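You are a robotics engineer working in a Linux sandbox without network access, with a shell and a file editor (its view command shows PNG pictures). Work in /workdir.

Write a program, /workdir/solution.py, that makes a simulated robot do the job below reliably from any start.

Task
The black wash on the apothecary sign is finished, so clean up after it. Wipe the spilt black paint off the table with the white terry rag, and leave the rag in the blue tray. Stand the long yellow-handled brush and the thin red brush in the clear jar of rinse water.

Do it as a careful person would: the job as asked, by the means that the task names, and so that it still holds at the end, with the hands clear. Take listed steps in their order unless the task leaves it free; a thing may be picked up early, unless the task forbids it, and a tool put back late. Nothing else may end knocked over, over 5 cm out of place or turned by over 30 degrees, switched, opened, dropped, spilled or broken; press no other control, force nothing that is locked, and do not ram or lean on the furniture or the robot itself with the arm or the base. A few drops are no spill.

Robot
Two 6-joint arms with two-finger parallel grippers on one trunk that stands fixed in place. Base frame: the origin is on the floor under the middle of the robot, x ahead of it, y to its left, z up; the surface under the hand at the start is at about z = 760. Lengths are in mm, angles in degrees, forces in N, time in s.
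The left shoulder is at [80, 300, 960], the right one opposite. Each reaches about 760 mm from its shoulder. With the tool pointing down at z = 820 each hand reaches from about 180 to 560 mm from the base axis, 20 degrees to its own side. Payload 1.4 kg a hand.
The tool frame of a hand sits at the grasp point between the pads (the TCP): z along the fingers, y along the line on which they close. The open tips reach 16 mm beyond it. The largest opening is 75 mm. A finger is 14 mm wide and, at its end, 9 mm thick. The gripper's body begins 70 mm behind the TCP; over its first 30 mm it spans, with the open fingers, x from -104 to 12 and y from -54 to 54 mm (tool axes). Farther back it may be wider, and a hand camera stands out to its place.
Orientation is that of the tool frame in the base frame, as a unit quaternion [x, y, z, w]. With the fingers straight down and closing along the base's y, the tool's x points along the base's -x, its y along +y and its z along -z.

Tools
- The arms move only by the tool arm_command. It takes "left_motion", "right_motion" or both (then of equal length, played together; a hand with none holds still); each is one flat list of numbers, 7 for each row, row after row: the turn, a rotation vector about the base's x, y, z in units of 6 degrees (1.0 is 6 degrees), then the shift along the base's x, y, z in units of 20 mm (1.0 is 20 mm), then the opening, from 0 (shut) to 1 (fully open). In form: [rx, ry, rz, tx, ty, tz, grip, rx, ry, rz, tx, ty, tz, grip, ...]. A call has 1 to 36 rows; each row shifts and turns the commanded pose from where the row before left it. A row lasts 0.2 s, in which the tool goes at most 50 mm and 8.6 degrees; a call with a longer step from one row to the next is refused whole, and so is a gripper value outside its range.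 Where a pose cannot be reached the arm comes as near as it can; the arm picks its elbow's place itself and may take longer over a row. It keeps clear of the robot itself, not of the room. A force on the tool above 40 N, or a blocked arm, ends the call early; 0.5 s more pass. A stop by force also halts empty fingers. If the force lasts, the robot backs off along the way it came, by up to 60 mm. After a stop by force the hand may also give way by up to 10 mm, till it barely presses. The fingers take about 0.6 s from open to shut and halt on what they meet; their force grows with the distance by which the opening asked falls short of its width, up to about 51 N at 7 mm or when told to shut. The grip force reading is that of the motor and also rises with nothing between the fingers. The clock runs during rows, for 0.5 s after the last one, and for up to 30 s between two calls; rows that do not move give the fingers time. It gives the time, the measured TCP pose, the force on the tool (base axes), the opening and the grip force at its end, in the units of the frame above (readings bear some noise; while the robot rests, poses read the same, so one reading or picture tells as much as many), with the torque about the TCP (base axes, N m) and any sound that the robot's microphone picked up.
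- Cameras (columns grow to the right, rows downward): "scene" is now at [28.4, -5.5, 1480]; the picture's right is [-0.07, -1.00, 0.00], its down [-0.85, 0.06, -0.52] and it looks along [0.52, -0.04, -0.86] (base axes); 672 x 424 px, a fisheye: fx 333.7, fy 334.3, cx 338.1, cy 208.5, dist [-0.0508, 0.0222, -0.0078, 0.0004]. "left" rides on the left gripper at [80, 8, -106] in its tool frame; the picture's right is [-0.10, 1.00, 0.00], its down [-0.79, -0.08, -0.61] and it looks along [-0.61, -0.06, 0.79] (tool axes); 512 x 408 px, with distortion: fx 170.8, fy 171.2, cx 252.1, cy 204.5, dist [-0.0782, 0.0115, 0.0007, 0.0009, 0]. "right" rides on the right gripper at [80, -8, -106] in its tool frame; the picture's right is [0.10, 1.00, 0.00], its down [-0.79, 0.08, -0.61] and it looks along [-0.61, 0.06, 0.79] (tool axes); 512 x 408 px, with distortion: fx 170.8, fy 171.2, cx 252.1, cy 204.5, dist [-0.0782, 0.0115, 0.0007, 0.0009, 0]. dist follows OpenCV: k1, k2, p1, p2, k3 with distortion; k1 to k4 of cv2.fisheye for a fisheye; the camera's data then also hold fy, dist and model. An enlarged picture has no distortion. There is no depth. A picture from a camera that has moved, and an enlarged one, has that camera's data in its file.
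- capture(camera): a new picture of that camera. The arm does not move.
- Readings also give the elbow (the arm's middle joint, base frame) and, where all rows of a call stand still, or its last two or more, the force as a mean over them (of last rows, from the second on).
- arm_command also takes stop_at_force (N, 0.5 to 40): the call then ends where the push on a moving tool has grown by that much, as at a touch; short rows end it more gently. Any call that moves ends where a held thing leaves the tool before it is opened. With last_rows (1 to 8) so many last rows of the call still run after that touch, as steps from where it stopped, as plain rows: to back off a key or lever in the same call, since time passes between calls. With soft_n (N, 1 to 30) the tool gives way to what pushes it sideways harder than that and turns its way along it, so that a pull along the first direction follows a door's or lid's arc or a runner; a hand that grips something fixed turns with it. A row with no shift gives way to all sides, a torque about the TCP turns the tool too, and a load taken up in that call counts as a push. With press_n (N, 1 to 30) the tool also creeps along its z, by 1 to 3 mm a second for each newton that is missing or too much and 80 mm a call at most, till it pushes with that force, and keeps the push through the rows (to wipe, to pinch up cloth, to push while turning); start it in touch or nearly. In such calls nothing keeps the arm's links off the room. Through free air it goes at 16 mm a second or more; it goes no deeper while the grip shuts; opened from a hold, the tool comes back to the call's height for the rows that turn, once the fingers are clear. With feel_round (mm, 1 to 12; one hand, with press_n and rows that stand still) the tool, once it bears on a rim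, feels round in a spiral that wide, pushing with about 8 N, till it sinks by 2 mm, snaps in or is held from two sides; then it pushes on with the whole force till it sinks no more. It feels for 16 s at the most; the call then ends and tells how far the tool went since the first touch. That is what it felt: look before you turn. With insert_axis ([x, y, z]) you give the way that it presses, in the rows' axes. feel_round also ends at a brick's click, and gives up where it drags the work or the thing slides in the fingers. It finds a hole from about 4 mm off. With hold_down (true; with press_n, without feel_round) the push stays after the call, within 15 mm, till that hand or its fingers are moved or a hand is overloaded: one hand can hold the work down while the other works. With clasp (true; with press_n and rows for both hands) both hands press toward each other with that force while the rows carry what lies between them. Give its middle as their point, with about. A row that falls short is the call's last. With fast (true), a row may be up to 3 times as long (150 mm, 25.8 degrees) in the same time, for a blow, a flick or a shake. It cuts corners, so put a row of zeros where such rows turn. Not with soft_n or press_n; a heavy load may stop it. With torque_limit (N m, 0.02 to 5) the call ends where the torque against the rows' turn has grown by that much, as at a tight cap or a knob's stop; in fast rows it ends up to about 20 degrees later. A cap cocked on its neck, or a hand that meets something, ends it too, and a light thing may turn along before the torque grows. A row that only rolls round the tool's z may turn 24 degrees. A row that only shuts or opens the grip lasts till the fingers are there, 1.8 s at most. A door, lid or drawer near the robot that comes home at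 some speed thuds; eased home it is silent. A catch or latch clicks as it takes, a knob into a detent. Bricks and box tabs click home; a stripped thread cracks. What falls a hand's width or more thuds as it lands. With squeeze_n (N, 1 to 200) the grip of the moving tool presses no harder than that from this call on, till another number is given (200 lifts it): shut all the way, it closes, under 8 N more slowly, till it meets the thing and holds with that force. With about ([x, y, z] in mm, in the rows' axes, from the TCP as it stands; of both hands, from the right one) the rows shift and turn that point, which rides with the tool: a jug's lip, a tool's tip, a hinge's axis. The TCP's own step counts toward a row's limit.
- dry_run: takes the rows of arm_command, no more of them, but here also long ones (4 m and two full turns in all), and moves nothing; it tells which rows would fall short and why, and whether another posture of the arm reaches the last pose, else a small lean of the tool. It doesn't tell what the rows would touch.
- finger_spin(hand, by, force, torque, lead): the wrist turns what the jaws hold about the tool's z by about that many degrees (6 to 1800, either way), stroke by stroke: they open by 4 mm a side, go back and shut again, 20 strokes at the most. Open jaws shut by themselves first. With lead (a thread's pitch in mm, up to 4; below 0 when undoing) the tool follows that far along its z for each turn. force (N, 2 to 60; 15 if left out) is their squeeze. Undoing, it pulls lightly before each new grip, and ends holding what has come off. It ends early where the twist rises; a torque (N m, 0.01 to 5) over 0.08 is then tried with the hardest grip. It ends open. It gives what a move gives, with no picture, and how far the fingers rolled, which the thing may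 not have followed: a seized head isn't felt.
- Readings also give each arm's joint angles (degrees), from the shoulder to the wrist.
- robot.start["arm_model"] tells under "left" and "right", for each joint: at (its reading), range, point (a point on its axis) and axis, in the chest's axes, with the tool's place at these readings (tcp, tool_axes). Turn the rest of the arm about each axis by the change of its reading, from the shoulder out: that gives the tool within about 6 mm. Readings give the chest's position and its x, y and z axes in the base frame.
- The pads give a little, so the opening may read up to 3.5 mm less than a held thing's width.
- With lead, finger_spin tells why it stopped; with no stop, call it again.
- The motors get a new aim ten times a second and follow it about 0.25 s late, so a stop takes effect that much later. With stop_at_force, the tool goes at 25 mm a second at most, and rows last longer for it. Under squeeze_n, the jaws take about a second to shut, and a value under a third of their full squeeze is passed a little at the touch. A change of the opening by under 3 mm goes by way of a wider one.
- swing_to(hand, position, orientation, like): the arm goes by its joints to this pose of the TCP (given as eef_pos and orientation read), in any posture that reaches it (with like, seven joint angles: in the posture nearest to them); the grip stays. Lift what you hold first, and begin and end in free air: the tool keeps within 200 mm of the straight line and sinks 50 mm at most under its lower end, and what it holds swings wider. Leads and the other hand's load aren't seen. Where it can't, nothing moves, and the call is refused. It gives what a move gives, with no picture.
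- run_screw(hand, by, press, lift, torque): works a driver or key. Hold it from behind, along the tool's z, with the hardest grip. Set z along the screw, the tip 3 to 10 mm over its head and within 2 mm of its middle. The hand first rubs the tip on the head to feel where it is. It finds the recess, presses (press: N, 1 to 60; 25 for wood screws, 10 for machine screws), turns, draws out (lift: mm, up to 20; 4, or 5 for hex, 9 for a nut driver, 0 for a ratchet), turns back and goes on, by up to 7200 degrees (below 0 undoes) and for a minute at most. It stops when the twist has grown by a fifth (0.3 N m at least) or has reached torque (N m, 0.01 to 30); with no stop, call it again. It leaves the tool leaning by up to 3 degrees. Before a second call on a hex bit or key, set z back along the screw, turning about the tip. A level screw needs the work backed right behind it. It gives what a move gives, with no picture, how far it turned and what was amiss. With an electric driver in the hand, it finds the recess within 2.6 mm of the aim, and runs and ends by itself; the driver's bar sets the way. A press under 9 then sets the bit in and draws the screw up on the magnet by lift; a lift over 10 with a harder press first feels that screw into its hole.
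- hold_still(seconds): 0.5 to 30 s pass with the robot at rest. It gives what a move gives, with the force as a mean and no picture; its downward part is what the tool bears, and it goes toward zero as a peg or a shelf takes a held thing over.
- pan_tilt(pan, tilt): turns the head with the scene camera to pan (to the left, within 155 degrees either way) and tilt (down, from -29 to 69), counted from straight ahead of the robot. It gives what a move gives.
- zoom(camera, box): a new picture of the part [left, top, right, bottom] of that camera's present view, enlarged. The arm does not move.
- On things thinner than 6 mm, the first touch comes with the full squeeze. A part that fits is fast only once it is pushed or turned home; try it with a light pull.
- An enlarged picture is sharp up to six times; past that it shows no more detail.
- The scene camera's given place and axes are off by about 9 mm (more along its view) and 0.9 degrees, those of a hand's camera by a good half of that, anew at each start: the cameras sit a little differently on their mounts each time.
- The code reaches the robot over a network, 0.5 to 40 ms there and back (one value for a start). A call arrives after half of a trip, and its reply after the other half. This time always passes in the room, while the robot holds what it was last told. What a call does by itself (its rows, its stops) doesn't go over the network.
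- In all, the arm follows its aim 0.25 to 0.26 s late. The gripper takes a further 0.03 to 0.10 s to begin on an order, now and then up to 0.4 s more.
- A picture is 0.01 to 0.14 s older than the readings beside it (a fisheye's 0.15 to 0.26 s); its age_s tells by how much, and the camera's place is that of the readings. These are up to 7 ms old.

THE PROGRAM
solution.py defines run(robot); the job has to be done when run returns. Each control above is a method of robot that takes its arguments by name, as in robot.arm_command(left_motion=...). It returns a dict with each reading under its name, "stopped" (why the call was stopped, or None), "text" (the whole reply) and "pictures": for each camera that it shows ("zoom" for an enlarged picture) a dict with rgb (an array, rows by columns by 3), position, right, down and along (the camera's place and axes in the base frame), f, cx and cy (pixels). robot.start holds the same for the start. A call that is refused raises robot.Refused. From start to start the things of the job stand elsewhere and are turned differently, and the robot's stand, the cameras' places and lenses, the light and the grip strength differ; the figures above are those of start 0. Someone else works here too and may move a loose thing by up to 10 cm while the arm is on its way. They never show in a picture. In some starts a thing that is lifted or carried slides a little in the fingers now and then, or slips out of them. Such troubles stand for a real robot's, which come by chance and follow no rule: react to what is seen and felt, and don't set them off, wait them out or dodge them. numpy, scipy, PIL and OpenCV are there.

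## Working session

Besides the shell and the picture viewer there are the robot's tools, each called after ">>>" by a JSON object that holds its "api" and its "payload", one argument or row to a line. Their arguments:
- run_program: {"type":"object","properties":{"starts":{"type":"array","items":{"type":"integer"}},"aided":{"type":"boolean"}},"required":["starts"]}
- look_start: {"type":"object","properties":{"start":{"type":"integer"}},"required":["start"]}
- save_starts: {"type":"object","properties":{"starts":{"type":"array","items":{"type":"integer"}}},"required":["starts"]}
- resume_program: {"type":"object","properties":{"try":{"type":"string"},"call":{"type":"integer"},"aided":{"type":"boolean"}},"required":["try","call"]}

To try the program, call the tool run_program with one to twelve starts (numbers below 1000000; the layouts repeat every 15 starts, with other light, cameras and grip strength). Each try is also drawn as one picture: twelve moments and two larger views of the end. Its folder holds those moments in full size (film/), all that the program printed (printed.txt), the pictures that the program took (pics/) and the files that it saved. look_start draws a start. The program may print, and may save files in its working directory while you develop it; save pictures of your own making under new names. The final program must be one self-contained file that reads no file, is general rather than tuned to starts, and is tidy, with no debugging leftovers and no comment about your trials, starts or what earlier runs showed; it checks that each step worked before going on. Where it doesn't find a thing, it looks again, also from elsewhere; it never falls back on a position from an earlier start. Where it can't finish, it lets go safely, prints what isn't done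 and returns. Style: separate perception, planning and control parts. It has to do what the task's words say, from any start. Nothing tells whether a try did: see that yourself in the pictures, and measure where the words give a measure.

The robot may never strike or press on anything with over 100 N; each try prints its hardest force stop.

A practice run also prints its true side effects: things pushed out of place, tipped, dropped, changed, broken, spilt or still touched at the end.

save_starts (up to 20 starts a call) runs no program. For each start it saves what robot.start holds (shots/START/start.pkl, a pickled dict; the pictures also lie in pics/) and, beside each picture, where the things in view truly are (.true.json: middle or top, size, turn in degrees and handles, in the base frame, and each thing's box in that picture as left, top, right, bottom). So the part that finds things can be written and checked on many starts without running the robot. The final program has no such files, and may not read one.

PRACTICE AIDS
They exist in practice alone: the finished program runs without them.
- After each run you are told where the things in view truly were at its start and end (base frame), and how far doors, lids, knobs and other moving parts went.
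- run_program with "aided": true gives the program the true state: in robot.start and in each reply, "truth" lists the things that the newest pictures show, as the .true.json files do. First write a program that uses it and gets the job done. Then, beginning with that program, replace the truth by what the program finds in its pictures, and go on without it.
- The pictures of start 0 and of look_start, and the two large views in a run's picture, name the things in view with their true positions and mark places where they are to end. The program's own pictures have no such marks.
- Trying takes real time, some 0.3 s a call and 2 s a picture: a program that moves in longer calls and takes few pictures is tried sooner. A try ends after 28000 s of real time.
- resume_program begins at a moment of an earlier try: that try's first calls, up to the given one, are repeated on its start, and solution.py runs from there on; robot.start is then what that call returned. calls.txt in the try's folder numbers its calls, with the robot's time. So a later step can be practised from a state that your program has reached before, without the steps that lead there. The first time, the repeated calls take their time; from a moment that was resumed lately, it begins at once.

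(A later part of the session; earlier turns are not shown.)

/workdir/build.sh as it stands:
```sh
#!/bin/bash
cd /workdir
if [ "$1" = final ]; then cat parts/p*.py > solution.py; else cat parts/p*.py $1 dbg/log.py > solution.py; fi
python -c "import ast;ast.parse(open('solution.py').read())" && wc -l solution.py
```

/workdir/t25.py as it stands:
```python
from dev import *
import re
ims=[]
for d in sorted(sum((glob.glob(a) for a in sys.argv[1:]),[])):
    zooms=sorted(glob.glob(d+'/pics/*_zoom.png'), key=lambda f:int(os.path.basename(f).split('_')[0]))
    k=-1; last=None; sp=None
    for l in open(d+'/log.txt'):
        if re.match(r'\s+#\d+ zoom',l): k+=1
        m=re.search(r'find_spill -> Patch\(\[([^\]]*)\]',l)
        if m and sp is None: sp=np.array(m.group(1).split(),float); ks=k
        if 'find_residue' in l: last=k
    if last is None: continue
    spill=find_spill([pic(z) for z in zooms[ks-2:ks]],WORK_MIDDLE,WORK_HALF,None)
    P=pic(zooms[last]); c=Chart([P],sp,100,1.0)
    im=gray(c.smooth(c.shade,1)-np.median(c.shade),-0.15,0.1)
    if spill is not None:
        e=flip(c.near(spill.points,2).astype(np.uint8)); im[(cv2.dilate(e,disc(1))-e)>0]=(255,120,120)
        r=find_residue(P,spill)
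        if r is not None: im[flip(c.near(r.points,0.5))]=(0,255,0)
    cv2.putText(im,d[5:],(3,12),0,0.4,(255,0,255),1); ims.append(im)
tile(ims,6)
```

>>> {"api": "run_program", "payload": {
  "starts": [15,8,17,20,22,38,50,37],
  "aided": true
}}

```text
start 15: the program ran to its end; ended at 133 s after 83 calls; force stops 0; side effects: none; picture: runs/019_start15/film.png
truly, at the start (base frame, mm): terry rag middle [607.0, 130.0, 769.0]; sorting tray top [278.0, -61.0, 762.0], turned -169.0 degrees; flat paint brush middle [538.0, -296.0, 767.0], turned 63.0 degrees; water jar middle [353.0, -240.0, 825.0], turned -42.0 degrees; detail brush middle [387.0, 251.0, 763.0], turned -78.0 degrees; tube cap middle [577.0, -325.0, 784.0], turned 92.0 degrees; pearl grey paint tube middle [660.0, -323.0, 773.0], turned 92.0 degrees; tube cap middle [498.0, 442.0, 784.0], turned 93.0 degrees; lamp black paint tube middle [581.0, 446.0, 773.0], turned 93.0 degrees; tube cap middle [503.0, 545.0, 784.0], turned 87.0 degrees; apothecary sign middle [686.0, -111.0, 766.0], turned -90.0 degrees; felt sheet middle [711.0, -117.0, 761.0]; antique gold paint tube middle [586.0, 540.0, 773.0], turned 87.0 degrees; dragonfly middle [800.0, -301.0, 762.0], turned -89.0 degrees; tube cap middle [493.0, 613.0, 784.0], turned 92.0 degrees; sorting tray middle [278.0, -61.0, 772.0], turned -166.0 degrees
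truly, at the end (base frame, mm): terry rag middle [289.0, -56.0, 779.0]; sorting tray top [278.0, -61.0, 762.0], turned -169.0 degrees; flat paint brush middle [538.0, -296.0, 767.0], turned 63.0 degrees; water jar middle [353.0, -240.0, 825.0], turned -42.0 degrees; detail brush middle [387.0, 251.0, 763.0], turned -78.0 degrees; tube cap middle [493.0, 613.0, 784.0], turned 92.0 degrees; tube cap middle [503.0, 545.0, 784.0], turned 87.0 degrees; tube cap middle [498.0, 700.0, 784.0], turned 90.0 degrees; tube cap middle [498.0, 442.0, 784.0], turned 93.0 degrees
All done.
clock 133.1 calls 83

start 8: the program ran to its end; ended at 126 s after 86 calls; force stops 0; side effects: none; picture: runs/019_start8/film.png
truly, at the start (base frame, mm): terry rag middle [657.0, 80.0, 769.0]; sorting tray top [334.0, -43.0, 762.0], turned -8.0 degrees; flat paint brush middle [588.0, -346.0, 767.0], turned 63.0 degrees; water jar middle [480.0, -260.0, 825.0], turned -90.0 degrees; detail brush middle [479.0, 218.0, 763.0], turned 138.0 degrees; tube cap middle [627.0, -375.0, 784.0], turned 92.0 degrees; lamp black paint tube middle [631.0, 396.0, 773.0], turned 93.0 degrees; tube cap middle [553.0, 495.0, 784.0], turned 87.0 degrees; sorting tray middle [334.0, -43.0, 772.0], turned -5.0 degrees; antique gold paint tube middle [636.0, 490.0, 773.0], turned 87.0 degrees; tube cap middle [543.0, 563.0, 784.0], turned 92.0 degrees; pearl grey paint tube middle [710.0, -373.0, 773.0], turned 92.0 degrees; copper paint tube middle [626.0, 567.0, 773.0], turned 92.0 degrees; apothecary sign middle [736.0, -161.0, 766.0], turned -90.0 degrees; tube cap middle [548.0, 650.0, 784.0], turned 90.0 degrees; felt sheet middle [761.0, -167.0, 761.0]
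truly, at the end (base frame, mm): terry rag middle [339.0, -19.0, 787.0]; sorting tray top [334.0, -43.0, 762.0], turned -8.0 degrees; flat paint brush middle [588.0, -346.0, 767.0], turned 63.0 degrees; water jar middle [480.0, -260.0, 825.0], turned -90.0 degrees; detail brush middle [479.0, 218.0, 763.0], turned 138.0 degrees
All done.
clock 125.6 calls 86

start 17: the program ran to its end; ended at 134 s after 90 calls; force stops 0; side effects: none; picture: runs/019_start17/film.png
truly, at the start (base frame, mm): terry rag middle [607.0, 130.0, 769.0]; sorting tray top [290.0, -84.0, 762.0], turned 86.0 degrees; flat paint brush middle [538.0, -296.0, 767.0], turned 63.0 degrees; water jar middle [430.0, -210.0, 825.0], turned -90.0 degrees; detail brush middle [333.0, 161.0, 763.0], turned -46.0 degrees; tube cap middle [498.0, 442.0, 784.0], turned 93.0 degrees; sorting tray middle [290.0, -84.0, 772.0], turned 89.0 degrees; lamp black paint tube middle [581.0, 446.0, 773.0], turned 93.0 degrees; tube cap middle [577.0, -325.0, 784.0], turned 92.0 degrees; tube cap middle [503.0, 545.0, 784.0], turned 87.0 degrees; antique gold paint tube middle [586.0, 540.0, 773.0], turned 87.0 degrees; tube cap middle [493.0, 613.0, 784.0], turned 92.0 degrees; pearl grey paint tube middle [660.0, -323.0, 773.0], turned 92.0 degrees; copper paint tube middle [576.0, 617.0, 773.0], turned 92.0 degrees; paint palette middle [743.0, 162.0, 766.0], turned -90.0 degrees; felt scrap middle [790.0, 287.0, 772.0]
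truly, at the end (base frame, mm): terry rag middle [282.0, -94.0, 779.0]; sorting tray top [290.0, -84.0, 762.0], turned 86.0 degrees; flat paint brush middle [538.0, -296.0, 767.0], turned 63.0 degrees; water jar middle [430.0, -210.0, 825.0], turned -90.0 degrees; detail brush middle [333.0, 161.0, 763.0], turned -46.0 degrees
All done.
clock 134.1 calls 90

start 20: the program ran to its end; ended at 127 s after 88 calls; force stops 0; side effects: none; picture: runs/019_start20/film.png
truly, at the start (base frame, mm): terry rag middle [657.0, 80.0, 769.0]; sorting tray top [334.0, -65.0, 762.0], turned -13.0 degrees; flat paint brush middle [588.0, -346.0, 767.0], turned 63.0 degrees; water jar middle [390.0, -244.0, 825.0], turned -4.0 degrees; detail brush middle [485.0, 285.0, 763.0], turned -154.0 degrees; tube cap middle [548.0, 392.0, 784.0], turned 93.0 degrees; lamp black paint tube middle [631.0, 396.0, 773.0], turned 93.0 degrees; tube cap middle [553.0, 495.0, 784.0], turned 87.0 degrees; sorting tray middle [334.0, -65.0, 772.0], turned -10.0 degrees; tube cap middle [543.0, 563.0, 784.0], turned 92.0 degrees; antique gold paint tube middle [636.0, 490.0, 773.0], turned 87.0 degrees; tube cap middle [627.0, -375.0, 784.0], turned 92.0 degrees; copper paint tube middle [626.0, 567.0, 773.0], turned 92.0 degrees; tube cap middle [548.0, 650.0, 784.0], turned 90.0 degrees; pearl grey paint tube middle [710.0, -373.0, 773.0], turned 92.0 degrees; olive green paint tube middle [631.0, 650.0, 773.0], turned 90.0 degrees
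truly, at the end (base frame, mm): terry rag middle [330.0, -64.0, 782.0]; flat paint brush middle [588.0, -346.0, 767.0], turned 63.0 degrees; water jar middle [390.0, -244.0, 825.0], turned -4.0 degrees; detail brush middle [485.0, 285.0, 763.0], turned -154.0 degrees
All done.
clock 126.1 calls 88

start 22: the program ran to its end; ended at 132 s after 85 calls; force stops 0; side effects: none; picture: runs/019_start22/film.png
truly, at the start (base frame, mm): terry rag middle [657.0, 80.0, 769.0]; sorting tray top [326.0, -97.0, 762.0], turned 176.0 degrees; flat paint brush middle [588.0, -346.0, 767.0], turned 63.0 degrees; water jar middle [371.0, -266.0, 825.0], turned 7.0 degrees; detail brush middle [495.0, 200.0, 763.0], turned 98.0 degrees; tube cap middle [627.0, -375.0, 784.0], turned 92.0 degrees; pearl grey paint tube middle [710.0, -373.0, 773.0], turned 92.0 degrees; lamp black paint tube middle [631.0, 396.0, 773.0], turned 93.0 degrees; tube cap middle [553.0, 495.0, 784.0], turned 87.0 degrees; sorting tray middle [326.0, -97.0, 772.0], turned 179.0 degrees; apothecary sign middle [736.0, -161.0, 766.0], turned -90.0 degrees; felt sheet middle [761.0, -167.0, 761.0]; antique gold paint tube middle [636.0, 490.0, 773.0], turned 87.0 degrees; tube cap middle [543.0, 563.0, 784.0], turned 92.0 degrees; copper paint tube middle [626.0, 567.0, 773.0], turned 92.0 degrees; dragonfly middle [850.0, -351.0, 762.0], turned -89.0 degrees
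truly, at the end (base frame, mm): terry rag middle [320.0, -93.0, 778.0]; sorting tray top [326.0, -97.0, 762.0], turned 176.0 degrees; flat paint brush middle [588.0, -346.0, 767.0], turned 63.0 degrees; water jar middle [371.0, -266.0, 825.0], turned 7.0 degrees; detail brush middle [495.0, 200.0, 763.0], turned 98.0 degrees
All done.
clock 131.9 calls 85

start 38: the program ran to its end; ended at 133 s after 87 calls; force stops 0; side effects: none; picture: runs/019_start38/film.png
truly, at the start (base frame, mm): terry rag middle [657.0, 80.0, 769.0]; sorting tray top [334.0, -43.0, 762.0], turned -8.0 degrees; flat paint brush middle [588.0, -346.0, 767.0], turned 63.0 degrees; water jar middle [480.0, -260.0, 825.0], turned -90.0 degrees; detail brush middle [479.0, 218.0, 763.0], turned 138.0 degrees; tube cap middle [627.0, -375.0, 784.0], turned 92.0 degrees; lamp black paint tube middle [631.0, 396.0, 773.0], turned 93.0 degrees; tube cap middle [553.0, 495.0, 784.0], turned 87.0 degrees; sorting tray middle [334.0, -43.0, 772.0], turned -5.0 degrees; antique gold paint tube middle [636.0, 490.0, 773.0], turned 87.0 degrees; tube cap middle [543.0, 563.0, 784.0], turned 92.0 degrees; pearl grey paint tube middle [710.0, -373.0, 773.0], turned 92.0 degrees; copper paint tube middle [626.0, 567.0, 773.0], turned 92.0 degrees; apothecary sign middle [736.0, -161.0, 766.0], turned -90.0 degrees; tube cap middle [548.0, 650.0, 784.0], turned 90.0 degrees; felt sheet middle [761.0, -167.0, 761.0]
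truly, at the end (base frame, mm): terry rag middle [340.0, -58.0, 780.0]; sorting tray top [333.0, -42.0, 762.0], turned -8.0 degrees; flat paint brush middle [588.0, -346.0, 767.0], turned 63.0 degrees; water jar middle [480.0, -260.0, 825.0], turned -90.0 degrees; detail brush middle [479.0, 218.0, 763.0], turned 138.0 degrees
All done.
clock 132.8 calls 87

start 50: the program ran to its end; ended at 148 s after 99 calls; force stops 0; side effects: none; picture: runs/019_start50/film.png
truly, at the start (base frame, mm): terry rag middle [657.0, 80.0, 769.0]; sorting tray top [334.0, -65.0, 762.0], turned -13.0 degrees; flat paint brush middle [588.0, -346.0, 767.0], turned 63.0 degrees; water jar middle [390.0, -244.0, 825.0], turned -4.0 degrees; detail brush middle [485.0, 285.0, 763.0], turned -154.0 degrees; tube cap middle [548.0, 392.0, 784.0], turned 93.0 degrees; sorting tray middle [334.0, -65.0, 772.0], turned -10.0 degrees; lamp black paint tube middle [631.0, 396.0, 773.0], turned 93.0 degrees; tube cap middle [553.0, 495.0, 784.0], turned 87.0 degrees; antique gold paint tube middle [636.0, 490.0, 773.0], turned 87.0 degrees; tube cap middle [543.0, 563.0, 784.0], turned 92.0 degrees; tube cap middle [627.0, -375.0, 784.0], turned 92.0 degrees; copper paint tube middle [626.0, 567.0, 773.0], turned 92.0 degrees; tube cap middle [548.0, 650.0, 784.0], turned 90.0 degrees; pearl grey paint tube middle [710.0, -373.0, 773.0], turned 92.0 degrees; olive green paint tube middle [631.0, 650.0, 773.0], turned 90.0 degrees
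truly, at the end (base frame, mm): terry rag middle [334.0, -70.0, 782.0]; sorting tray top [330.0, -63.0, 762.0], turned -11.0 degrees; flat paint brush middle [588.0, -346.0, 767.0], turned 63.0 degrees; water jar middle [390.0, -244.0, 825.0], turned -4.0 degrees; detail brush middle [485.0, 285.0, 763.0], turned -154.0 degrees
Looking again: the tray has moved
All done.
clock 147.1 calls 99

start 37: the program ran to its end; ended at 132 s after 84 calls; force stops 0; side effects: none; picture: runs/019_start37/film.png
truly, at the start (base frame, mm): terry rag middle [657.0, 80.0, 769.0]; sorting tray top [326.0, -97.0, 762.0], turned 176.0 degrees; flat paint brush middle [588.0, -346.0, 767.0], turned 63.0 degrees; water jar middle [371.0, -266.0, 825.0], turned 7.0 degrees; detail brush middle [495.0, 200.0, 763.0], turned 98.0 degrees; tube cap middle [627.0, -375.0, 784.0], turned 92.0 degrees; pearl grey paint tube middle [710.0, -373.0, 773.0], turned 92.0 degrees; lamp black paint tube middle [631.0, 396.0, 773.0], turned 93.0 degrees; tube cap middle [553.0, 495.0, 784.0], turned 87.0 degrees; sorting tray middle [326.0, -97.0, 772.0], turned 179.0 degrees; apothecary sign middle [736.0, -161.0, 766.0], turned -90.0 degrees; antique gold paint tube middle [636.0, 490.0, 773.0], turned 87.0 degrees; tube cap middle [543.0, 563.0, 784.0], turned 92.0 degrees; felt sheet middle [761.0, -167.0, 761.0]; copper paint tube middle [626.0, 567.0, 773.0], turned 92.0 degrees; dragonfly middle [850.0, -351.0, 762.0], turned -89.0 degrees
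truly, at the end (base frame, mm): terry rag middle [308.0, -105.0, 779.0]; sorting tray top [326.0, -97.0, 762.0], turned 176.0 degrees; flat paint brush middle [588.0, -346.0, 767.0], turned 63.0 degrees; water jar middle [371.0, -266.0, 825.0], turned 7.0 degrees; detail brush middle [495.0, 200.0, 763.0], turned 98.0 degrees
All done.
clock 131.4 calls 84
```

```bash
cd /workdir && python t25.py 'runs/019*' 'runs/018*' 'runs/017_start3*'; grep STROKE runs/019_start50/log.txt | cut -c1-100; python t23.py | grep 019; grep -c find_resid runs/019*/log.txt; grep -h "find_tray_below" runs/019*/log.txt; grep -h 'truth sorting' runs/019_start50/log.txt
```

```text
STROKE [503.   -1.4] miss [  9.6 -19.7  28.5]
STROKE [522.2 -62.8] miss [14.1  4.6 28.7]
STROKE [486.7   4. ] miss [17.6 -5.1 28.2]
STROKE [513.4 -74.8] miss [ 2.4 -1.  28.3]
STROKE [473.1   3.3] miss [-1.8 -1.9 27.7]
STROKE [502.4 -81.8] miss [-2.4  0.1 27.9]
STROKE [463.7  -5.6] miss [ 0.4 -2.6 27.9]
STROKE [489.8 -84.8] miss [ 2.5  0.  27.6]
STROKE [461.4 -19.8] miss [ 0.3  1.8 28. ]
STROKE [475. -83.] miss [-0.5  1.5 27.5]
STROKE [458.3 -31.4] miss [-0.1 -4.  27.6]
STROKE [459.8 -22.7] miss [  3.2 -13.9  27. ]
STROKE [500.6  10.4] miss [  7.2 -20.9  27.3]
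STROKE [458.  -31.5] miss [31.6  9.8 27.5]
STROKE [512.2   0.7] miss [ 1.3  0.2 27.7]
STROKE [458.4 -39.4] miss [ 2.  -0.2 27.3]
STROKE [520.8 -10.3] miss [-2.8 -0.5 27.4]
STROKE [455.6 -47.9] miss [-2.7 -3.3 27.3]
STROKE [527.1 -22.2] miss [ 0.1  0.5 27.6]
STROKE [453.1 -59.6] miss [ 0.5 -0.5 27.7]
STROKE [531.3 -35.1] miss [-0.7  1.4 27.7]
STROKE [452.7 -75.9] miss [-1.8  0.  27.5]
STROKE [533.3 -48.9] miss [-1.2 -1.4 28.3]
STROKE [462.6 -86.3] miss [ 0.7 -0.6 27.6]
STROKE [532.3 -64. ] miss [ 0.1  2.1 28.6]
STROKE [476.4 -95.1] miss [-1.6  2.9 28.1]
019_start15  true off [  11    5] seen-true [  -3   -0] top 803.0 corner out -15 | share>0 0.00 >3 0.00 >6 0.00 max -16 mid -57
019_start17  true off [  -8  -10] seen-true [  -0    2] top 826.0 corner out  -5 | share>0 0.00 >3 0.00 >6 0.00 max  -8 mid -52
019_start20  true off [  -4    1] seen-true [  -8    7] top 818.0 corner out  -1 | share>0 0.00 >3 0.00 >6 0.00 max  -6 mid -54
019_start22  true off [  -6    4] seen-true [  -3    1] top 804.0 corner out -13 | share>0 0.00 >3 0.00 >6 0.00 max -15 mid -55
019_start37  true off [ -18   -8] seen-true [  -3    1] top 802.0 corner out  -4 | share>0 0.00 >3 0.00 >6 0.00 max  -7 mid -53
019_start38  true off [   7  -16] seen-true [  -1   -1] top 808.0 corner out   7 | share>0 0.04 >3 0.02 >6 0.01 max   6 mid -44
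019_start50  true off [   4   -7] seen-true [  -5    1] top 817.0 corner out  -5 | share>0 0.00 >3 0.00 >6 0.00 max  -9 mid -54
019_start8   true off [   5   24] seen-true [   6   -1] top 826.0 corner out  15 | share>0 0.05 >3 0.04 >6 0.03 max  11 mid -36
runs/019_start15/log.txt:1
runs/019_start17/log.txt:1
runs/019_start20/log.txt:1
runs/019_start22/log.txt:1
runs/019_start37/log.txt:1
runs/019_start38/log.txt:1
runs/019_start50/log.txt:1
runs/019_start8/log.txt:1
    find_tray_below -> [[269.8 -84.9 760. ], [1.  0.2 0. ]]
    find_tray_below -> [[280.3 -50.  760. ], [0.1 1.  0. ]]
    find_tray_below -> [[333.1 -70.1 760. ], [ 1.  -0.2  0. ]]
    find_tray_below -> [[ 311.2 -103.3  760. ], [1.  0.1 0. ]]
    find_tray_below -> [[ 317.9 -114.2  760. ], [1. 0. 0.]]
    find_tray_below -> [[329.4 -44.2 760. ], [ 1.  -0.1  0. ]]
    find_tray_below -> [[321.5 -66.7 760. ], [ 1.  -0.1  0. ]]
    find_tray_below -> [[337.3 -31.9 760. ], [ 1.  -0.1  0. ]]
     truth sorting tray {'centre': [334.0, -65.0, 772.0], 'yaw': -10.0, 'tilt': 0, 'foot_top_z': [760.0, 785.0]}
     truth sorting tray {'centre': [331.0, -63.0, 772.0], 'yaw': -9.0, 'tilt': 0, 'foot_top_z': [760.0, 785.0]}
     truth sorting tray {'centre': [330.0, -63.0, 772.0], 'yaw': -8.0, 'tilt': 0, 'foot_top_z': [760.0, 785.0]}
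```

View /workdir/view/a.png

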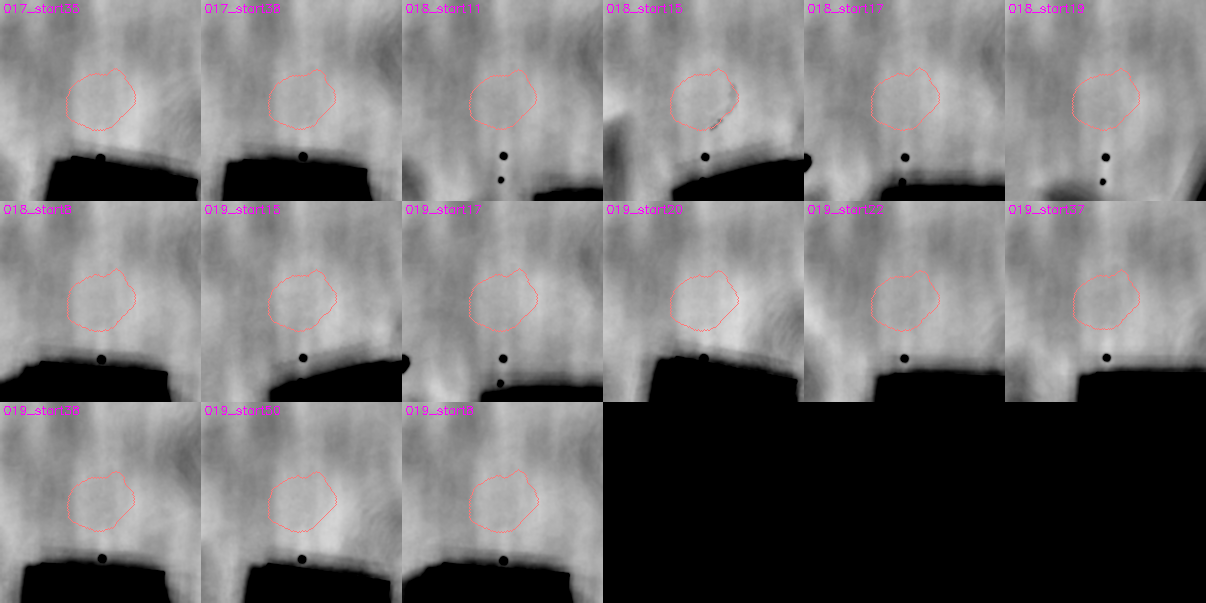

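```bash
cd /workdir && ./build.sh && cp -r parts parts_v2
```

```text
1793 solution.py
```

>>> {"api": "run_program", "payload": {
  "starts": [28,29,31,32,33,34,36,39,41,42,45,53],
  "aided": true
}}

```text
start 28: the program ran to its end; ended at 235 s after 162 calls; force stops 2, the hardest at 40 N; side effects: none; picture: runs/020_start28/film.png
truly, at the start (base frame, mm): terry rag middle [657.0, 30.0, 769.0]; sorting tray top [323.0, -186.0, 762.0], turned 87.0 degrees; flat paint brush middle [588.0, -396.0, 767.0], turned 63.0 degrees; water jar middle [480.0, -310.0, 825.0], turned -90.0 degrees; detail brush middle [426.0, 15.0, 763.0], turned -157.0 degrees; sorting tray middle [323.0, -186.0, 772.0], turned 90.0 degrees; tube cap middle [548.0, 342.0, 784.0], turned 93.0 degrees; tube cap middle [553.0, 445.0, 784.0], turned 87.0 degrees; lamp black paint tube middle [631.0, 346.0, 773.0], turned 93.0 degrees; tube cap middle [543.0, 513.0, 784.0], turned 92.0 degrees; tube cap middle [627.0, -425.0, 784.0], turned 92.0 degrees; antique gold paint tube middle [636.0, 440.0, 773.0], turned 87.0 degrees; copper paint tube middle [626.0, 517.0, 773.0], turned 92.0 degrees; pearl grey paint tube middle [710.0, -423.0, 773.0], turned 92.0 degrees; tube cap middle [548.0, 600.0, 784.0], turned 90.0 degrees; apothecary sign middle [736.0, -211.0, 766.0], turned -90.0 degrees
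truly, at the end (base frame, mm): terry rag middle [332.0, -190.0, 778.0]; sorting tray top [323.0, -186.0, 762.0], turned 87.0 degrees; flat paint brush middle [528.0, -305.0, 909.0], turned 172.0 degrees; water jar middle [480.0, -310.0, 825.0], turned -90.0 degrees; detail brush middle [489.0, -315.0, 841.0], turned 173.0 degrees
truly, parts that move: dryer dial turns from 0 (shut) to 120 (open) degrees: 0 at the start, 0 to 0 on the way, 0 at the end
Looking again: stopped in row 8 (right hand): the force on the tool passed its limit at 40 N (the readings are from after the stop); the commanded pose is now the measured one
Looking again: stopped in row 6 (right hand): the force on the tool passed its limit at 40 N (the readings are from after the stop); the commanded pose is now the measured one
All done.
clock 234.2 calls 162

start 29: the program ran to its end; ended at 217 s after 140 calls; force stops 0; side effects: none; picture: runs/020_start29/film.png
truly, at the start (base frame, mm): terry rag middle [657.0, 80.0, 769.0]; sorting tray top [325.0, -87.0, 762.0], turned 54.0 degrees; flat paint brush middle [588.0, -346.0, 767.0], turned 63.0 degrees; water jar middle [480.0, -260.0, 825.0], turned -90.0 degrees; detail brush middle [472.0, 192.0, 763.0], turned 74.0 degrees; sorting tray middle [325.0, -87.0, 772.0], turned 57.0 degrees; tube cap middle [627.0, -375.0, 784.0], turned 92.0 degrees; lamp black paint tube middle [631.0, 396.0, 773.0], turned 93.0 degrees; tube cap middle [553.0, 495.0, 784.0], turned 87.0 degrees; antique gold paint tube middle [636.0, 490.0, 773.0], turned 87.0 degrees; tube cap middle [543.0, 563.0, 784.0], turned 92.0 degrees; pearl grey paint tube middle [710.0, -373.0, 773.0], turned 92.0 degrees; copper paint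 tube middle [626.0, 567.0, 773.0], turned 92.0 degrees; apothecary sign middle [736.0, -161.0, 766.0], turned -90.0 degrees; tube cap middle [548.0, 650.0, 784.0], turned 90.0 degrees; felt sheet middle [761.0, -167.0, 761.0]
truly, at the end (base frame, mm): terry rag middle [321.0, -94.0, 783.0]; sorting tray top [325.0, -87.0, 762.0], turned 54.0 degrees; flat paint brush middle [523.0, -240.0, 905.0], turned -158.0 degrees; water jar middle [482.0, -258.0, 825.0], turned -93.0 degrees; detail brush middle [503.0, -258.0, 853.0], turned -94.0 degrees
truly, parts that move: dryer dial turns from 0 (shut) to 120 (open) degrees: 0 at the start, 0 to 0 on the way, 0 at the end
All done.
clock 216.7 calls 140

start 31: the program ran to its end; ended at 223 s after 149 calls; force stops 0; side effects: none; picture: runs/020_start31/film.png
truly, at the start (base frame, mm): terry rag middle [657.0, 130.0, 769.0]; sorting tray top [346.0, -37.0, 762.0], turned 100.0 degrees; flat paint brush middle [588.0, -296.0, 767.0], turned 63.0 degrees; water jar middle [436.0, -308.0, 825.0], turned -92.0 degrees; detail brush middle [362.0, 163.0, 763.0], turned 148.0 degrees; tube cap middle [548.0, 442.0, 784.0], turned 93.0 degrees; lamp black paint tube middle [631.0, 446.0, 773.0], turned 93.0 degrees; sorting tray middle [346.0, -37.0, 772.0], turned 103.0 degrees; tube cap middle [553.0, 545.0, 784.0], turned 87.0 degrees; tube cap middle [627.0, -325.0, 784.0], turned 92.0 degrees; antique gold paint tube middle [636.0, 540.0, 773.0], turned 87.0 degrees; tube cap middle [543.0, 613.0, 784.0], turned 92.0 degrees; copper paint tube middle [626.0, 617.0, 773.0], turned 92.0 degrees; pearl grey paint tube middle [710.0, -323.0, 773.0], turned 92.0 degrees; paint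 palette middle [793.0, 162.0, 766.0], turned -90.0 degrees; tube cap middle [548.0, 700.0, 784.0], turned 90.0 degrees
truly, at the end (base frame, mm): terry rag middle [346.0, -33.0, 779.0]; sorting tray top [346.0, -37.0, 762.0], turned 100.0 degrees; flat paint brush middle [482.0, -297.0, 906.0], turned -163.0 degrees; water jar middle [436.0, -308.0, 825.0], turned -92.0 degrees; detail brush middle [435.0, -279.0, 850.0], turned -110.0 degrees
truly, parts that move: dryer dial turns from 0 (shut) to 120 (open) degrees: 0 at the start, 0 to 0 on the way, 0 at the end
All done.
clock 222.6 calls 149

start 32: the program ran to its end; ended at 266 s after 179 calls; force stops 0; side effects: none; picture: runs/020_start32/film.png
truly, at the start (base frame, mm): terry rag middle [607.0, 130.0, 769.0]; sorting tray top [290.0, -84.0, 762.0], turned 86.0 degrees; flat paint brush middle [538.0, -296.0, 767.0], turned 63.0 degrees; water jar middle [430.0, -210.0, 825.0], turned -90.0 degrees; detail brush middle [333.0, 161.0, 763.0], turned -46.0 degrees; tube cap middle [498.0, 442.0, 784.0], turned 93.0 degrees; sorting tray middle [290.0, -84.0, 772.0], turned 89.0 degrees; lamp black paint tube middle [581.0, 446.0, 773.0], turned 93.0 degrees; tube cap middle [503.0, 545.0, 784.0], turned 87.0 degrees; tube cap middle [577.0, -325.0, 784.0], turned 92.0 degrees; antique gold paint tube middle [586.0, 540.0, 773.0], turned 87.0 degrees; tube cap middle [493.0, 613.0, 784.0], turned 92.0 degrees; pearl grey paint tube middle [660.0, -323.0, 773.0], turned 92.0 degrees; copper paint tube middle [576.0, 617.0, 773.0], turned 92.0 degrees; paint palette middle [743.0, 162.0, 766.0], turned -90.0 degrees; felt scrap middle [790.0, 287.0, 772.0]
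truly, at the end (base frame, mm): terry rag middle [299.0, -78.0, 786.0]; sorting tray top [290.0, -84.0, 762.0], turned 86.0 degrees; flat paint brush middle [475.0, -198.0, 905.0], turned -157.0 degrees; water jar middle [430.0, -210.0, 825.0], turned -90.0 degrees; detail brush middle [434.0, -201.0, 840.0], turned -155.0 degrees
truly, parts that move: dryer dial turns from 0 (shut) to 120 (open) degrees: 0 at the start, 0 to 0 on the way, 0 at the end
All done.
clock 265.2 calls 179

start 33: the program ran to its end; ended at 373 s after 273 calls; force stops 0; side effects: none; picture: runs/020_start33/film.png
truly, at the start (base frame, mm): terry rag middle [408.0, 521.0, 769.0]; sorting tray top [330.0, 125.0, 762.0], turned 122.0 degrees; flat paint brush middle [661.0, 171.0, 767.0], turned 108.0 degrees; water jar middle [559.0, 41.0, 825.0], turned -38.0 degrees; detail brush middle [238.0, 433.0, 763.0], turned -126.0 degrees; sorting tray middle [330.0, 125.0, 772.0], turned 125.0 degrees; apothecary sign middle [634.0, 407.0, 766.0], turned -45.0 degrees; felt sheet middle [656.0, 420.0, 761.0]; tube cap middle [708.0, 178.0, 784.0], turned 137.0 degrees; paint palette middle [481.0, 640.0, 766.0], turned -45.0 degrees; pearl grey paint tube middle [766.0, 238.0, 773.0], turned 137.0 degrees; lattice medallion middle [654.0, 649.0, 762.0], turned -45.0 degrees
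truly, at the end (base frame, mm): terry rag middle [320.0, 122.0, 782.0]; flat paint brush middle [575.0, -2.0, 905.0], turned 110.0 degrees; water jar middle [559.0, 41.0, 825.0], turned -38.0 degrees; detail brush middle [552.0, 29.0, 841.0], turned 116.0 degrees; tube cap middle [111.0, 665.0, 784.0], turned 138.0 degrees; tube cap middle [41.0, 741.0, 784.0], turned 132.0 degrees; lamp black paint tube middle [166.0, 726.0, 773.0], turned 138.0 degrees; antique gold paint tube middle [103.0, 796.0, 773.0], turned 132.0 degrees; tube cap middle [-14.0, 782.0, 784.0], turned 137.0 degrees; copper paint tube middle [42.0, 843.0, 773.0], turned 137.0 degrees; tube cap middle [-72.0, 847.0, 784.0], turned 135.0 degrees; olive green paint tube middle [-14.0, 906.0, 773.0], turned 135.0 degrees; felt scrap middle [427.0, 761.0, 772.0]; paint palette middle [481.0, 640.0, 766.0], turned -45.0 degrees
Looking again: the fingers missed the yellow brush
Looking again: the fingers missed the yellow brush
Looking again: the fingers missed the yellow brush
All done.
clock 373.1 calls 273

start 34: the program ran to its end; ended at 272 s after 179 calls; force stops 0; side effects: none; picture: runs/020_start34/film.png
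truly, at the start (base frame, mm): terry rag middle [607.0, 230.0, 769.0]; sorting tray top [293.0, -51.0, 762.0], turned -29.0 degrees; flat paint brush middle [538.0, -196.0, 767.0], turned 63.0 degrees; water jar middle [372.0, -231.0, 825.0], turned 63.0 degrees; detail brush middle [305.0, 203.0, 763.0], turned 88.0 degrees; tube cap middle [577.0, -225.0, 784.0], turned 92.0 degrees; pearl grey paint tube middle [660.0, -223.0, 773.0], turned 92.0 degrees; tube cap middle [498.0, 542.0, 784.0], turned 93.0 degrees; lamp black paint tube middle [581.0, 546.0, 773.0], turned 93.0 degrees; dragonfly middle [800.0, -201.0, 762.0], turned -89.0 degrees; sorting tray middle [293.0, -51.0, 772.0], turned -26.0 degrees; apothecary sign middle [686.0, -11.0, 766.0], turned -90.0 degrees; paint palette middle [743.0, 262.0, 766.0], turned -90.0 degrees; felt sheet middle [711.0, -17.0, 761.0]; tube cap middle [503.0, 645.0, 784.0], turned 87.0 degrees; antique gold paint tube middle [586.0, 640.0, 773.0], turned 87.0 degrees
truly, at the end (base frame, mm): terry rag middle [284.0, -37.0, 784.0]; flat paint brush middle [395.0, -191.0, 905.0], turned -121.0 degrees; water jar middle [372.0, -231.0, 825.0], turned 63.0 degrees; detail brush middle [367.0, -219.0, 847.0], turned -166.0 degrees
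All done.
clock 271.3 calls 179

start 36: the program ran to its end; ended at 224 s after 145 calls; force stops 0; side effects: none; picture: runs/020_start36/film.png
truly, at the start (base frame, mm): terry rag middle [607.0, 130.0, 769.0]; sorting tray top [250.0, -188.0, 762.0], turned -94.0 degrees; flat paint brush middle [538.0, -296.0, 767.0], turned 63.0 degrees; water jar middle [430.0, -210.0, 825.0], turned -90.0 degrees; detail brush middle [303.0, 241.0, 763.0], turned 50.0 degrees; sorting tray middle [250.0, -188.0, 772.0], turned -91.0 degrees; tube cap middle [498.0, 442.0, 784.0], turned 93.0 degrees; lamp black paint tube middle [581.0, 446.0, 773.0], turned 93.0 degrees; tube cap middle [503.0, 545.0, 784.0], turned 87.0 degrees; tube cap middle [577.0, -325.0, 784.0], turned 92.0 degrees; antique gold paint tube middle [586.0, 540.0, 773.0], turned 87.0 degrees; tube cap middle [493.0, 613.0, 784.0], turned 92.0 degrees; pearl grey paint tube middle [660.0, -323.0, 773.0], turned 92.0 degrees; copper paint tube middle [576.0, 617.0, 773.0], turned 92.0 degrees; paint palette middle [743.0, 162.0, 766.0], turned -90.0 degrees; felt scrap middle [790.0, 287.0, 772.0]
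truly, at the end (base frame, mm): terry rag middle [242.0, -166.0, 778.0]; sorting tray top [250.0, -188.0, 762.0], turned -94.0 degrees; flat paint brush middle [479.0, -191.0, 907.0], turned -162.0 degrees; water jar middle [434.0, -204.0, 825.0], turned -97.0 degrees; detail brush middle [429.0, -215.0, 841.0], turned 19.0 degrees; tube cap middle [493.0, 613.0, 784.0], turned 92.0 degrees; tube cap middle [503.0, 545.0, 784.0], turned 87.0 degrees; tube cap middle [498.0, 700.0, 784.0], turned 90.0 degrees
truly, parts that move: dryer dial turns from 0 (shut) to 120 (open) degrees: 0 at the start, 0 to 0 on the way, 0 at the end
All done.
clock 223.2 calls 145

start 39: the program ran to its end; ended at 240 s after 155 calls; force stops 0; side effects: none; picture: runs/020_start39/film.png
truly, at the start (base frame, mm): terry rag middle [607.0, 130.0, 769.0]; sorting tray top [266.0, -242.0, 762.0], turned 92.0 degrees; flat paint brush middle [538.0, -296.0, 767.0], turned 63.0 degrees; water jar middle [430.0, -210.0, 825.0], turned -90.0 degrees; detail brush middle [291.0, 155.0, 763.0], turned 151.0 degrees; sorting tray middle [266.0, -242.0, 772.0], turned 95.0 degrees; tube cap middle [498.0, 442.0, 784.0], turned 93.0 degrees; lamp black paint tube middle [581.0, 446.0, 773.0], turned 93.0 degrees; tube cap middle [503.0, 545.0, 784.0], turned 87.0 degrees; tube cap middle [577.0, -325.0, 784.0], turned 92.0 degrees; antique gold paint tube middle [586.0, 540.0, 773.0], turned 87.0 degrees; tube cap middle [493.0, 613.0, 784.0], turned 92.0 degrees; pearl grey paint tube middle [660.0, -323.0, 773.0], turned 92.0 degrees; copper paint tube middle [576.0, 617.0, 773.0], turned 92.0 degrees; paint palette middle [743.0, 162.0, 766.0], turned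 -90.0 degrees; felt scrap middle [790.0, 287.0, 772.0]
truly, at the end (base frame, mm): terry rag middle [256.0, -270.0, 782.0]; sorting tray top [266.0, -242.0, 762.0], turned 92.0 degrees; flat paint brush middle [473.0, -194.0, 905.0], turned -161.0 degrees; water jar middle [430.0, -210.0, 825.0], turned -90.0 degrees; detail brush middle [456.0, -211.0, 850.0], turned -172.0 degrees; tube cap middle [493.0, 613.0, 784.0], turned 92.0 degrees; sorting tray middle [266.0, -242.0, 772.0], turned 95.0 degrees
Looking again: the jar has moved
All done.
clock 239.2 calls 155

start 41: the program ran to its end; ended at 231 s after 152 calls; force stops 0; side effects: none; picture: runs/020_start41/film.png
truly, at the start (base frame, mm): terry rag middle [657.0, 130.0, 769.0]; sorting tray top [332.0, -135.0, 762.0], turned 85.0 degrees; flat paint brush middle [588.0, -296.0, 767.0], turned 63.0 degrees; water jar middle [480.0, -210.0, 825.0], turned -90.0 degrees; detail brush middle [464.0, 224.0, 763.0], turned -97.0 degrees; sorting tray middle [332.0, -135.0, 772.0], turned 88.0 degrees; tube cap middle [627.0, -325.0, 784.0], turned 92.0 degrees; lamp black paint tube middle [631.0, 446.0, 773.0], turned 93.0 degrees; tube cap middle [553.0, 545.0, 784.0], turned 87.0 degrees; pearl grey paint tube middle [710.0, -323.0, 773.0], turned 92.0 degrees; antique gold paint tube middle [636.0, 540.0, 773.0], turned 87.0 degrees; tube cap middle [543.0, 613.0, 784.0], turned 92.0 degrees; apothecary sign middle [736.0, -111.0, 766.0], turned -90.0 degrees; copper paint tube middle [626.0, 617.0, 773.0], turned 92.0 degrees; felt sheet middle [761.0, -117.0, 761.0]; paint palette middle [793.0, 162.0, 766.0], turned -90.0 degrees
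truly, at the end (base frame, mm): terry rag middle [329.0, -118.0, 782.0]; flat paint brush middle [528.0, -217.0, 907.0], turned 176.0 degrees; water jar middle [481.0, -210.0, 825.0], turned -90.0 degrees; detail brush middle [489.0, -201.0, 845.0], turned 157.0 degrees
truly, parts that move: dryer dial turns from 0 (shut) to 120 (open) degrees: 0 at the start, 0 to 0 on the way, 0 at the end
All done.
clock 231.0 calls 152

start 42: the program ran to its end; ended at 348 s after 248 calls; force stops 0; side effects: none; picture: runs/020_start42/film.png
truly, at the start (base frame, mm): terry rag middle [657.0, 80.0, 769.0]; sorting tray top [340.0, -160.0, 762.0], turned -93.0 degrees; flat paint brush middle [588.0, -346.0, 767.0], turned 63.0 degrees; water jar middle [480.0, -260.0, 825.0], turned -90.0 degrees; detail brush middle [470.0, 277.0, 763.0], turned 17.0 degrees; sorting tray middle [340.0, -160.0, 772.0], turned -90.0 degrees; tube cap middle [627.0, -375.0, 784.0], turned 92.0 degrees; lamp black paint tube middle [631.0, 396.0, 773.0], turned 93.0 degrees; tube cap middle [553.0, 495.0, 784.0], turned 87.0 degrees; antique gold paint tube middle [636.0, 490.0, 773.0], turned 87.0 degrees; tube cap middle [543.0, 563.0, 784.0], turned 92.0 degrees; pearl grey paint tube middle [710.0, -373.0, 773.0], turned 92.0 degrees; copper paint tube middle [626.0, 567.0, 773.0], turned 92.0 degrees; apothecary sign middle [736.0, -161.0, 766.0], turned -90.0 degrees; tube cap middle [548.0, 650.0, 784.0], turned 90.0 degrees; felt sheet middle [761.0, -167.0, 761.0]
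truly, at the end (base frame, mm): terry rag middle [366.0, -166.0, 781.0]; sorting tray top [359.0, -144.0, 762.0], turned -94.0 degrees; flat paint brush middle [524.0, -244.0, 908.0], turned -167.0 degrees; water jar middle [480.0, -260.0, 825.0], turned -90.0 degrees; detail brush middle [509.0, -259.0, 851.0], turned -153.0 degrees
truly, parts that move: dryer dial turns from 0 (shut) to 120 (open) degrees: 0 at the start, 0 to 0 on the way, 0 at the end
Looking again: the tray has moved
Looking again: the fingers missed the yellow brush
All done.
clock 347.7 calls 248

start 45: the program ran to its end; ended at 228 s after 150 calls; force stops 0; side effects: none; picture: runs/020_start45/film.png
truly, at the start (base frame, mm): terry rag middle [607.0, 130.0, 769.0]; sorting tray top [278.0, -61.0, 762.0], turned -169.0 degrees; flat paint brush middle [538.0, -296.0, 767.0], turned 63.0 degrees; water jar middle [353.0, -240.0, 825.0], turned -42.0 degrees; detail brush middle [387.0, 251.0, 763.0], turned -78.0 degrees; tube cap middle [577.0, -325.0, 784.0], turned 92.0 degrees; pearl grey paint tube middle [660.0, -323.0, 773.0], turned 92.0 degrees; tube cap middle [498.0, 442.0, 784.0], turned 93.0 degrees; lamp black paint tube middle [581.0, 446.0, 773.0], turned 93.0 degrees; apothecary sign middle [686.0, -111.0, 766.0], turned -90.0 degrees; tube cap middle [503.0, 545.0, 784.0], turned 87.0 degrees; felt sheet middle [711.0, -117.0, 761.0]; antique gold paint tube middle [586.0, 540.0, 773.0], turned 87.0 degrees; dragonfly middle [800.0, -301.0, 762.0], turned -89.0 degrees; sorting tray middle [278.0, -61.0, 772.0], turned -166.0 degrees; tube cap middle [493.0, 613.0, 784.0], turned 92.0 degrees
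truly, at the end (base frame, mm): terry rag middle [293.0, -72.0, 779.0]; sorting tray top [278.0, -61.0, 762.0], turned -169.0 degrees; flat paint brush middle [396.0, -202.0, 905.0], turned -129.0 degrees; water jar middle [367.0, -238.0, 825.0], turned -27.0 degrees; detail brush middle [376.0, -263.0, 849.0], turned 76.0 degrees; tube cap middle [493.0, 613.0, 784.0], turned 92.0 degrees; tube cap middle [503.0, 545.0, 784.0], turned 87.0 degrees; tube cap middle [498.0, 700.0, 784.0], turned 90.0 degrees; tube cap middle [498.0, 442.0, 784.0], turned 93.0 degrees
All done.
clock 228.1 calls 150

start 53: the program ran to its end; ended at 223 s after 152 calls; force stops 0; side effects: none; picture: runs/020_start53/film.png
truly, at the start (base frame, mm): terry rag middle [657.0, 80.0, 769.0]; sorting tray top [334.0, -43.0, 762.0], turned -8.0 degrees; flat paint brush middle [588.0, -346.0, 767.0], turned 63.0 degrees; water jar middle [480.0, -260.0, 825.0], turned -90.0 degrees; detail brush middle [479.0, 218.0, 763.0], turned 138.0 degrees; tube cap middle [627.0, -375.0, 784.0], turned 92.0 degrees; lamp black paint tube middle [631.0, 396.0, 773.0], turned 93.0 degrees; tube cap middle [553.0, 495.0, 784.0], turned 87.0 degrees; sorting tray middle [334.0, -43.0, 772.0], turned -5.0 degrees; antique gold paint tube middle [636.0, 490.0, 773.0], turned 87.0 degrees; tube cap middle [543.0, 563.0, 784.0], turned 92.0 degrees; pearl grey paint tube middle [710.0, -373.0, 773.0], turned 92.0 degrees; copper paint tube middle [626.0, 567.0, 773.0], turned 92.0 degrees; apothecary sign middle [736.0, -161.0, 766.0], turned -90.0 degrees; tube cap middle [548.0, 650.0, 784.0], turned 90.0 degrees; felt sheet middle [761.0, -167.0, 761.0]
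truly, at the end (base frame, mm): terry rag middle [334.0, -23.0, 778.0]; sorting tray top [334.0, -43.0, 762.0], turned -8.0 degrees; flat paint brush middle [518.0, -232.0, 905.0], turned -152.0 degrees; water jar middle [481.0, -260.0, 825.0], turned -89.0 degrees; detail brush middle [511.0, -252.0, 851.0], turned -124.0 degrees
truly, parts that move: dryer dial turns from 0 (shut) to 120 (open) degrees: 0 at the start, 0 to 0 on the way, 0 at the end
All done.
clock 222.5 calls 152
```

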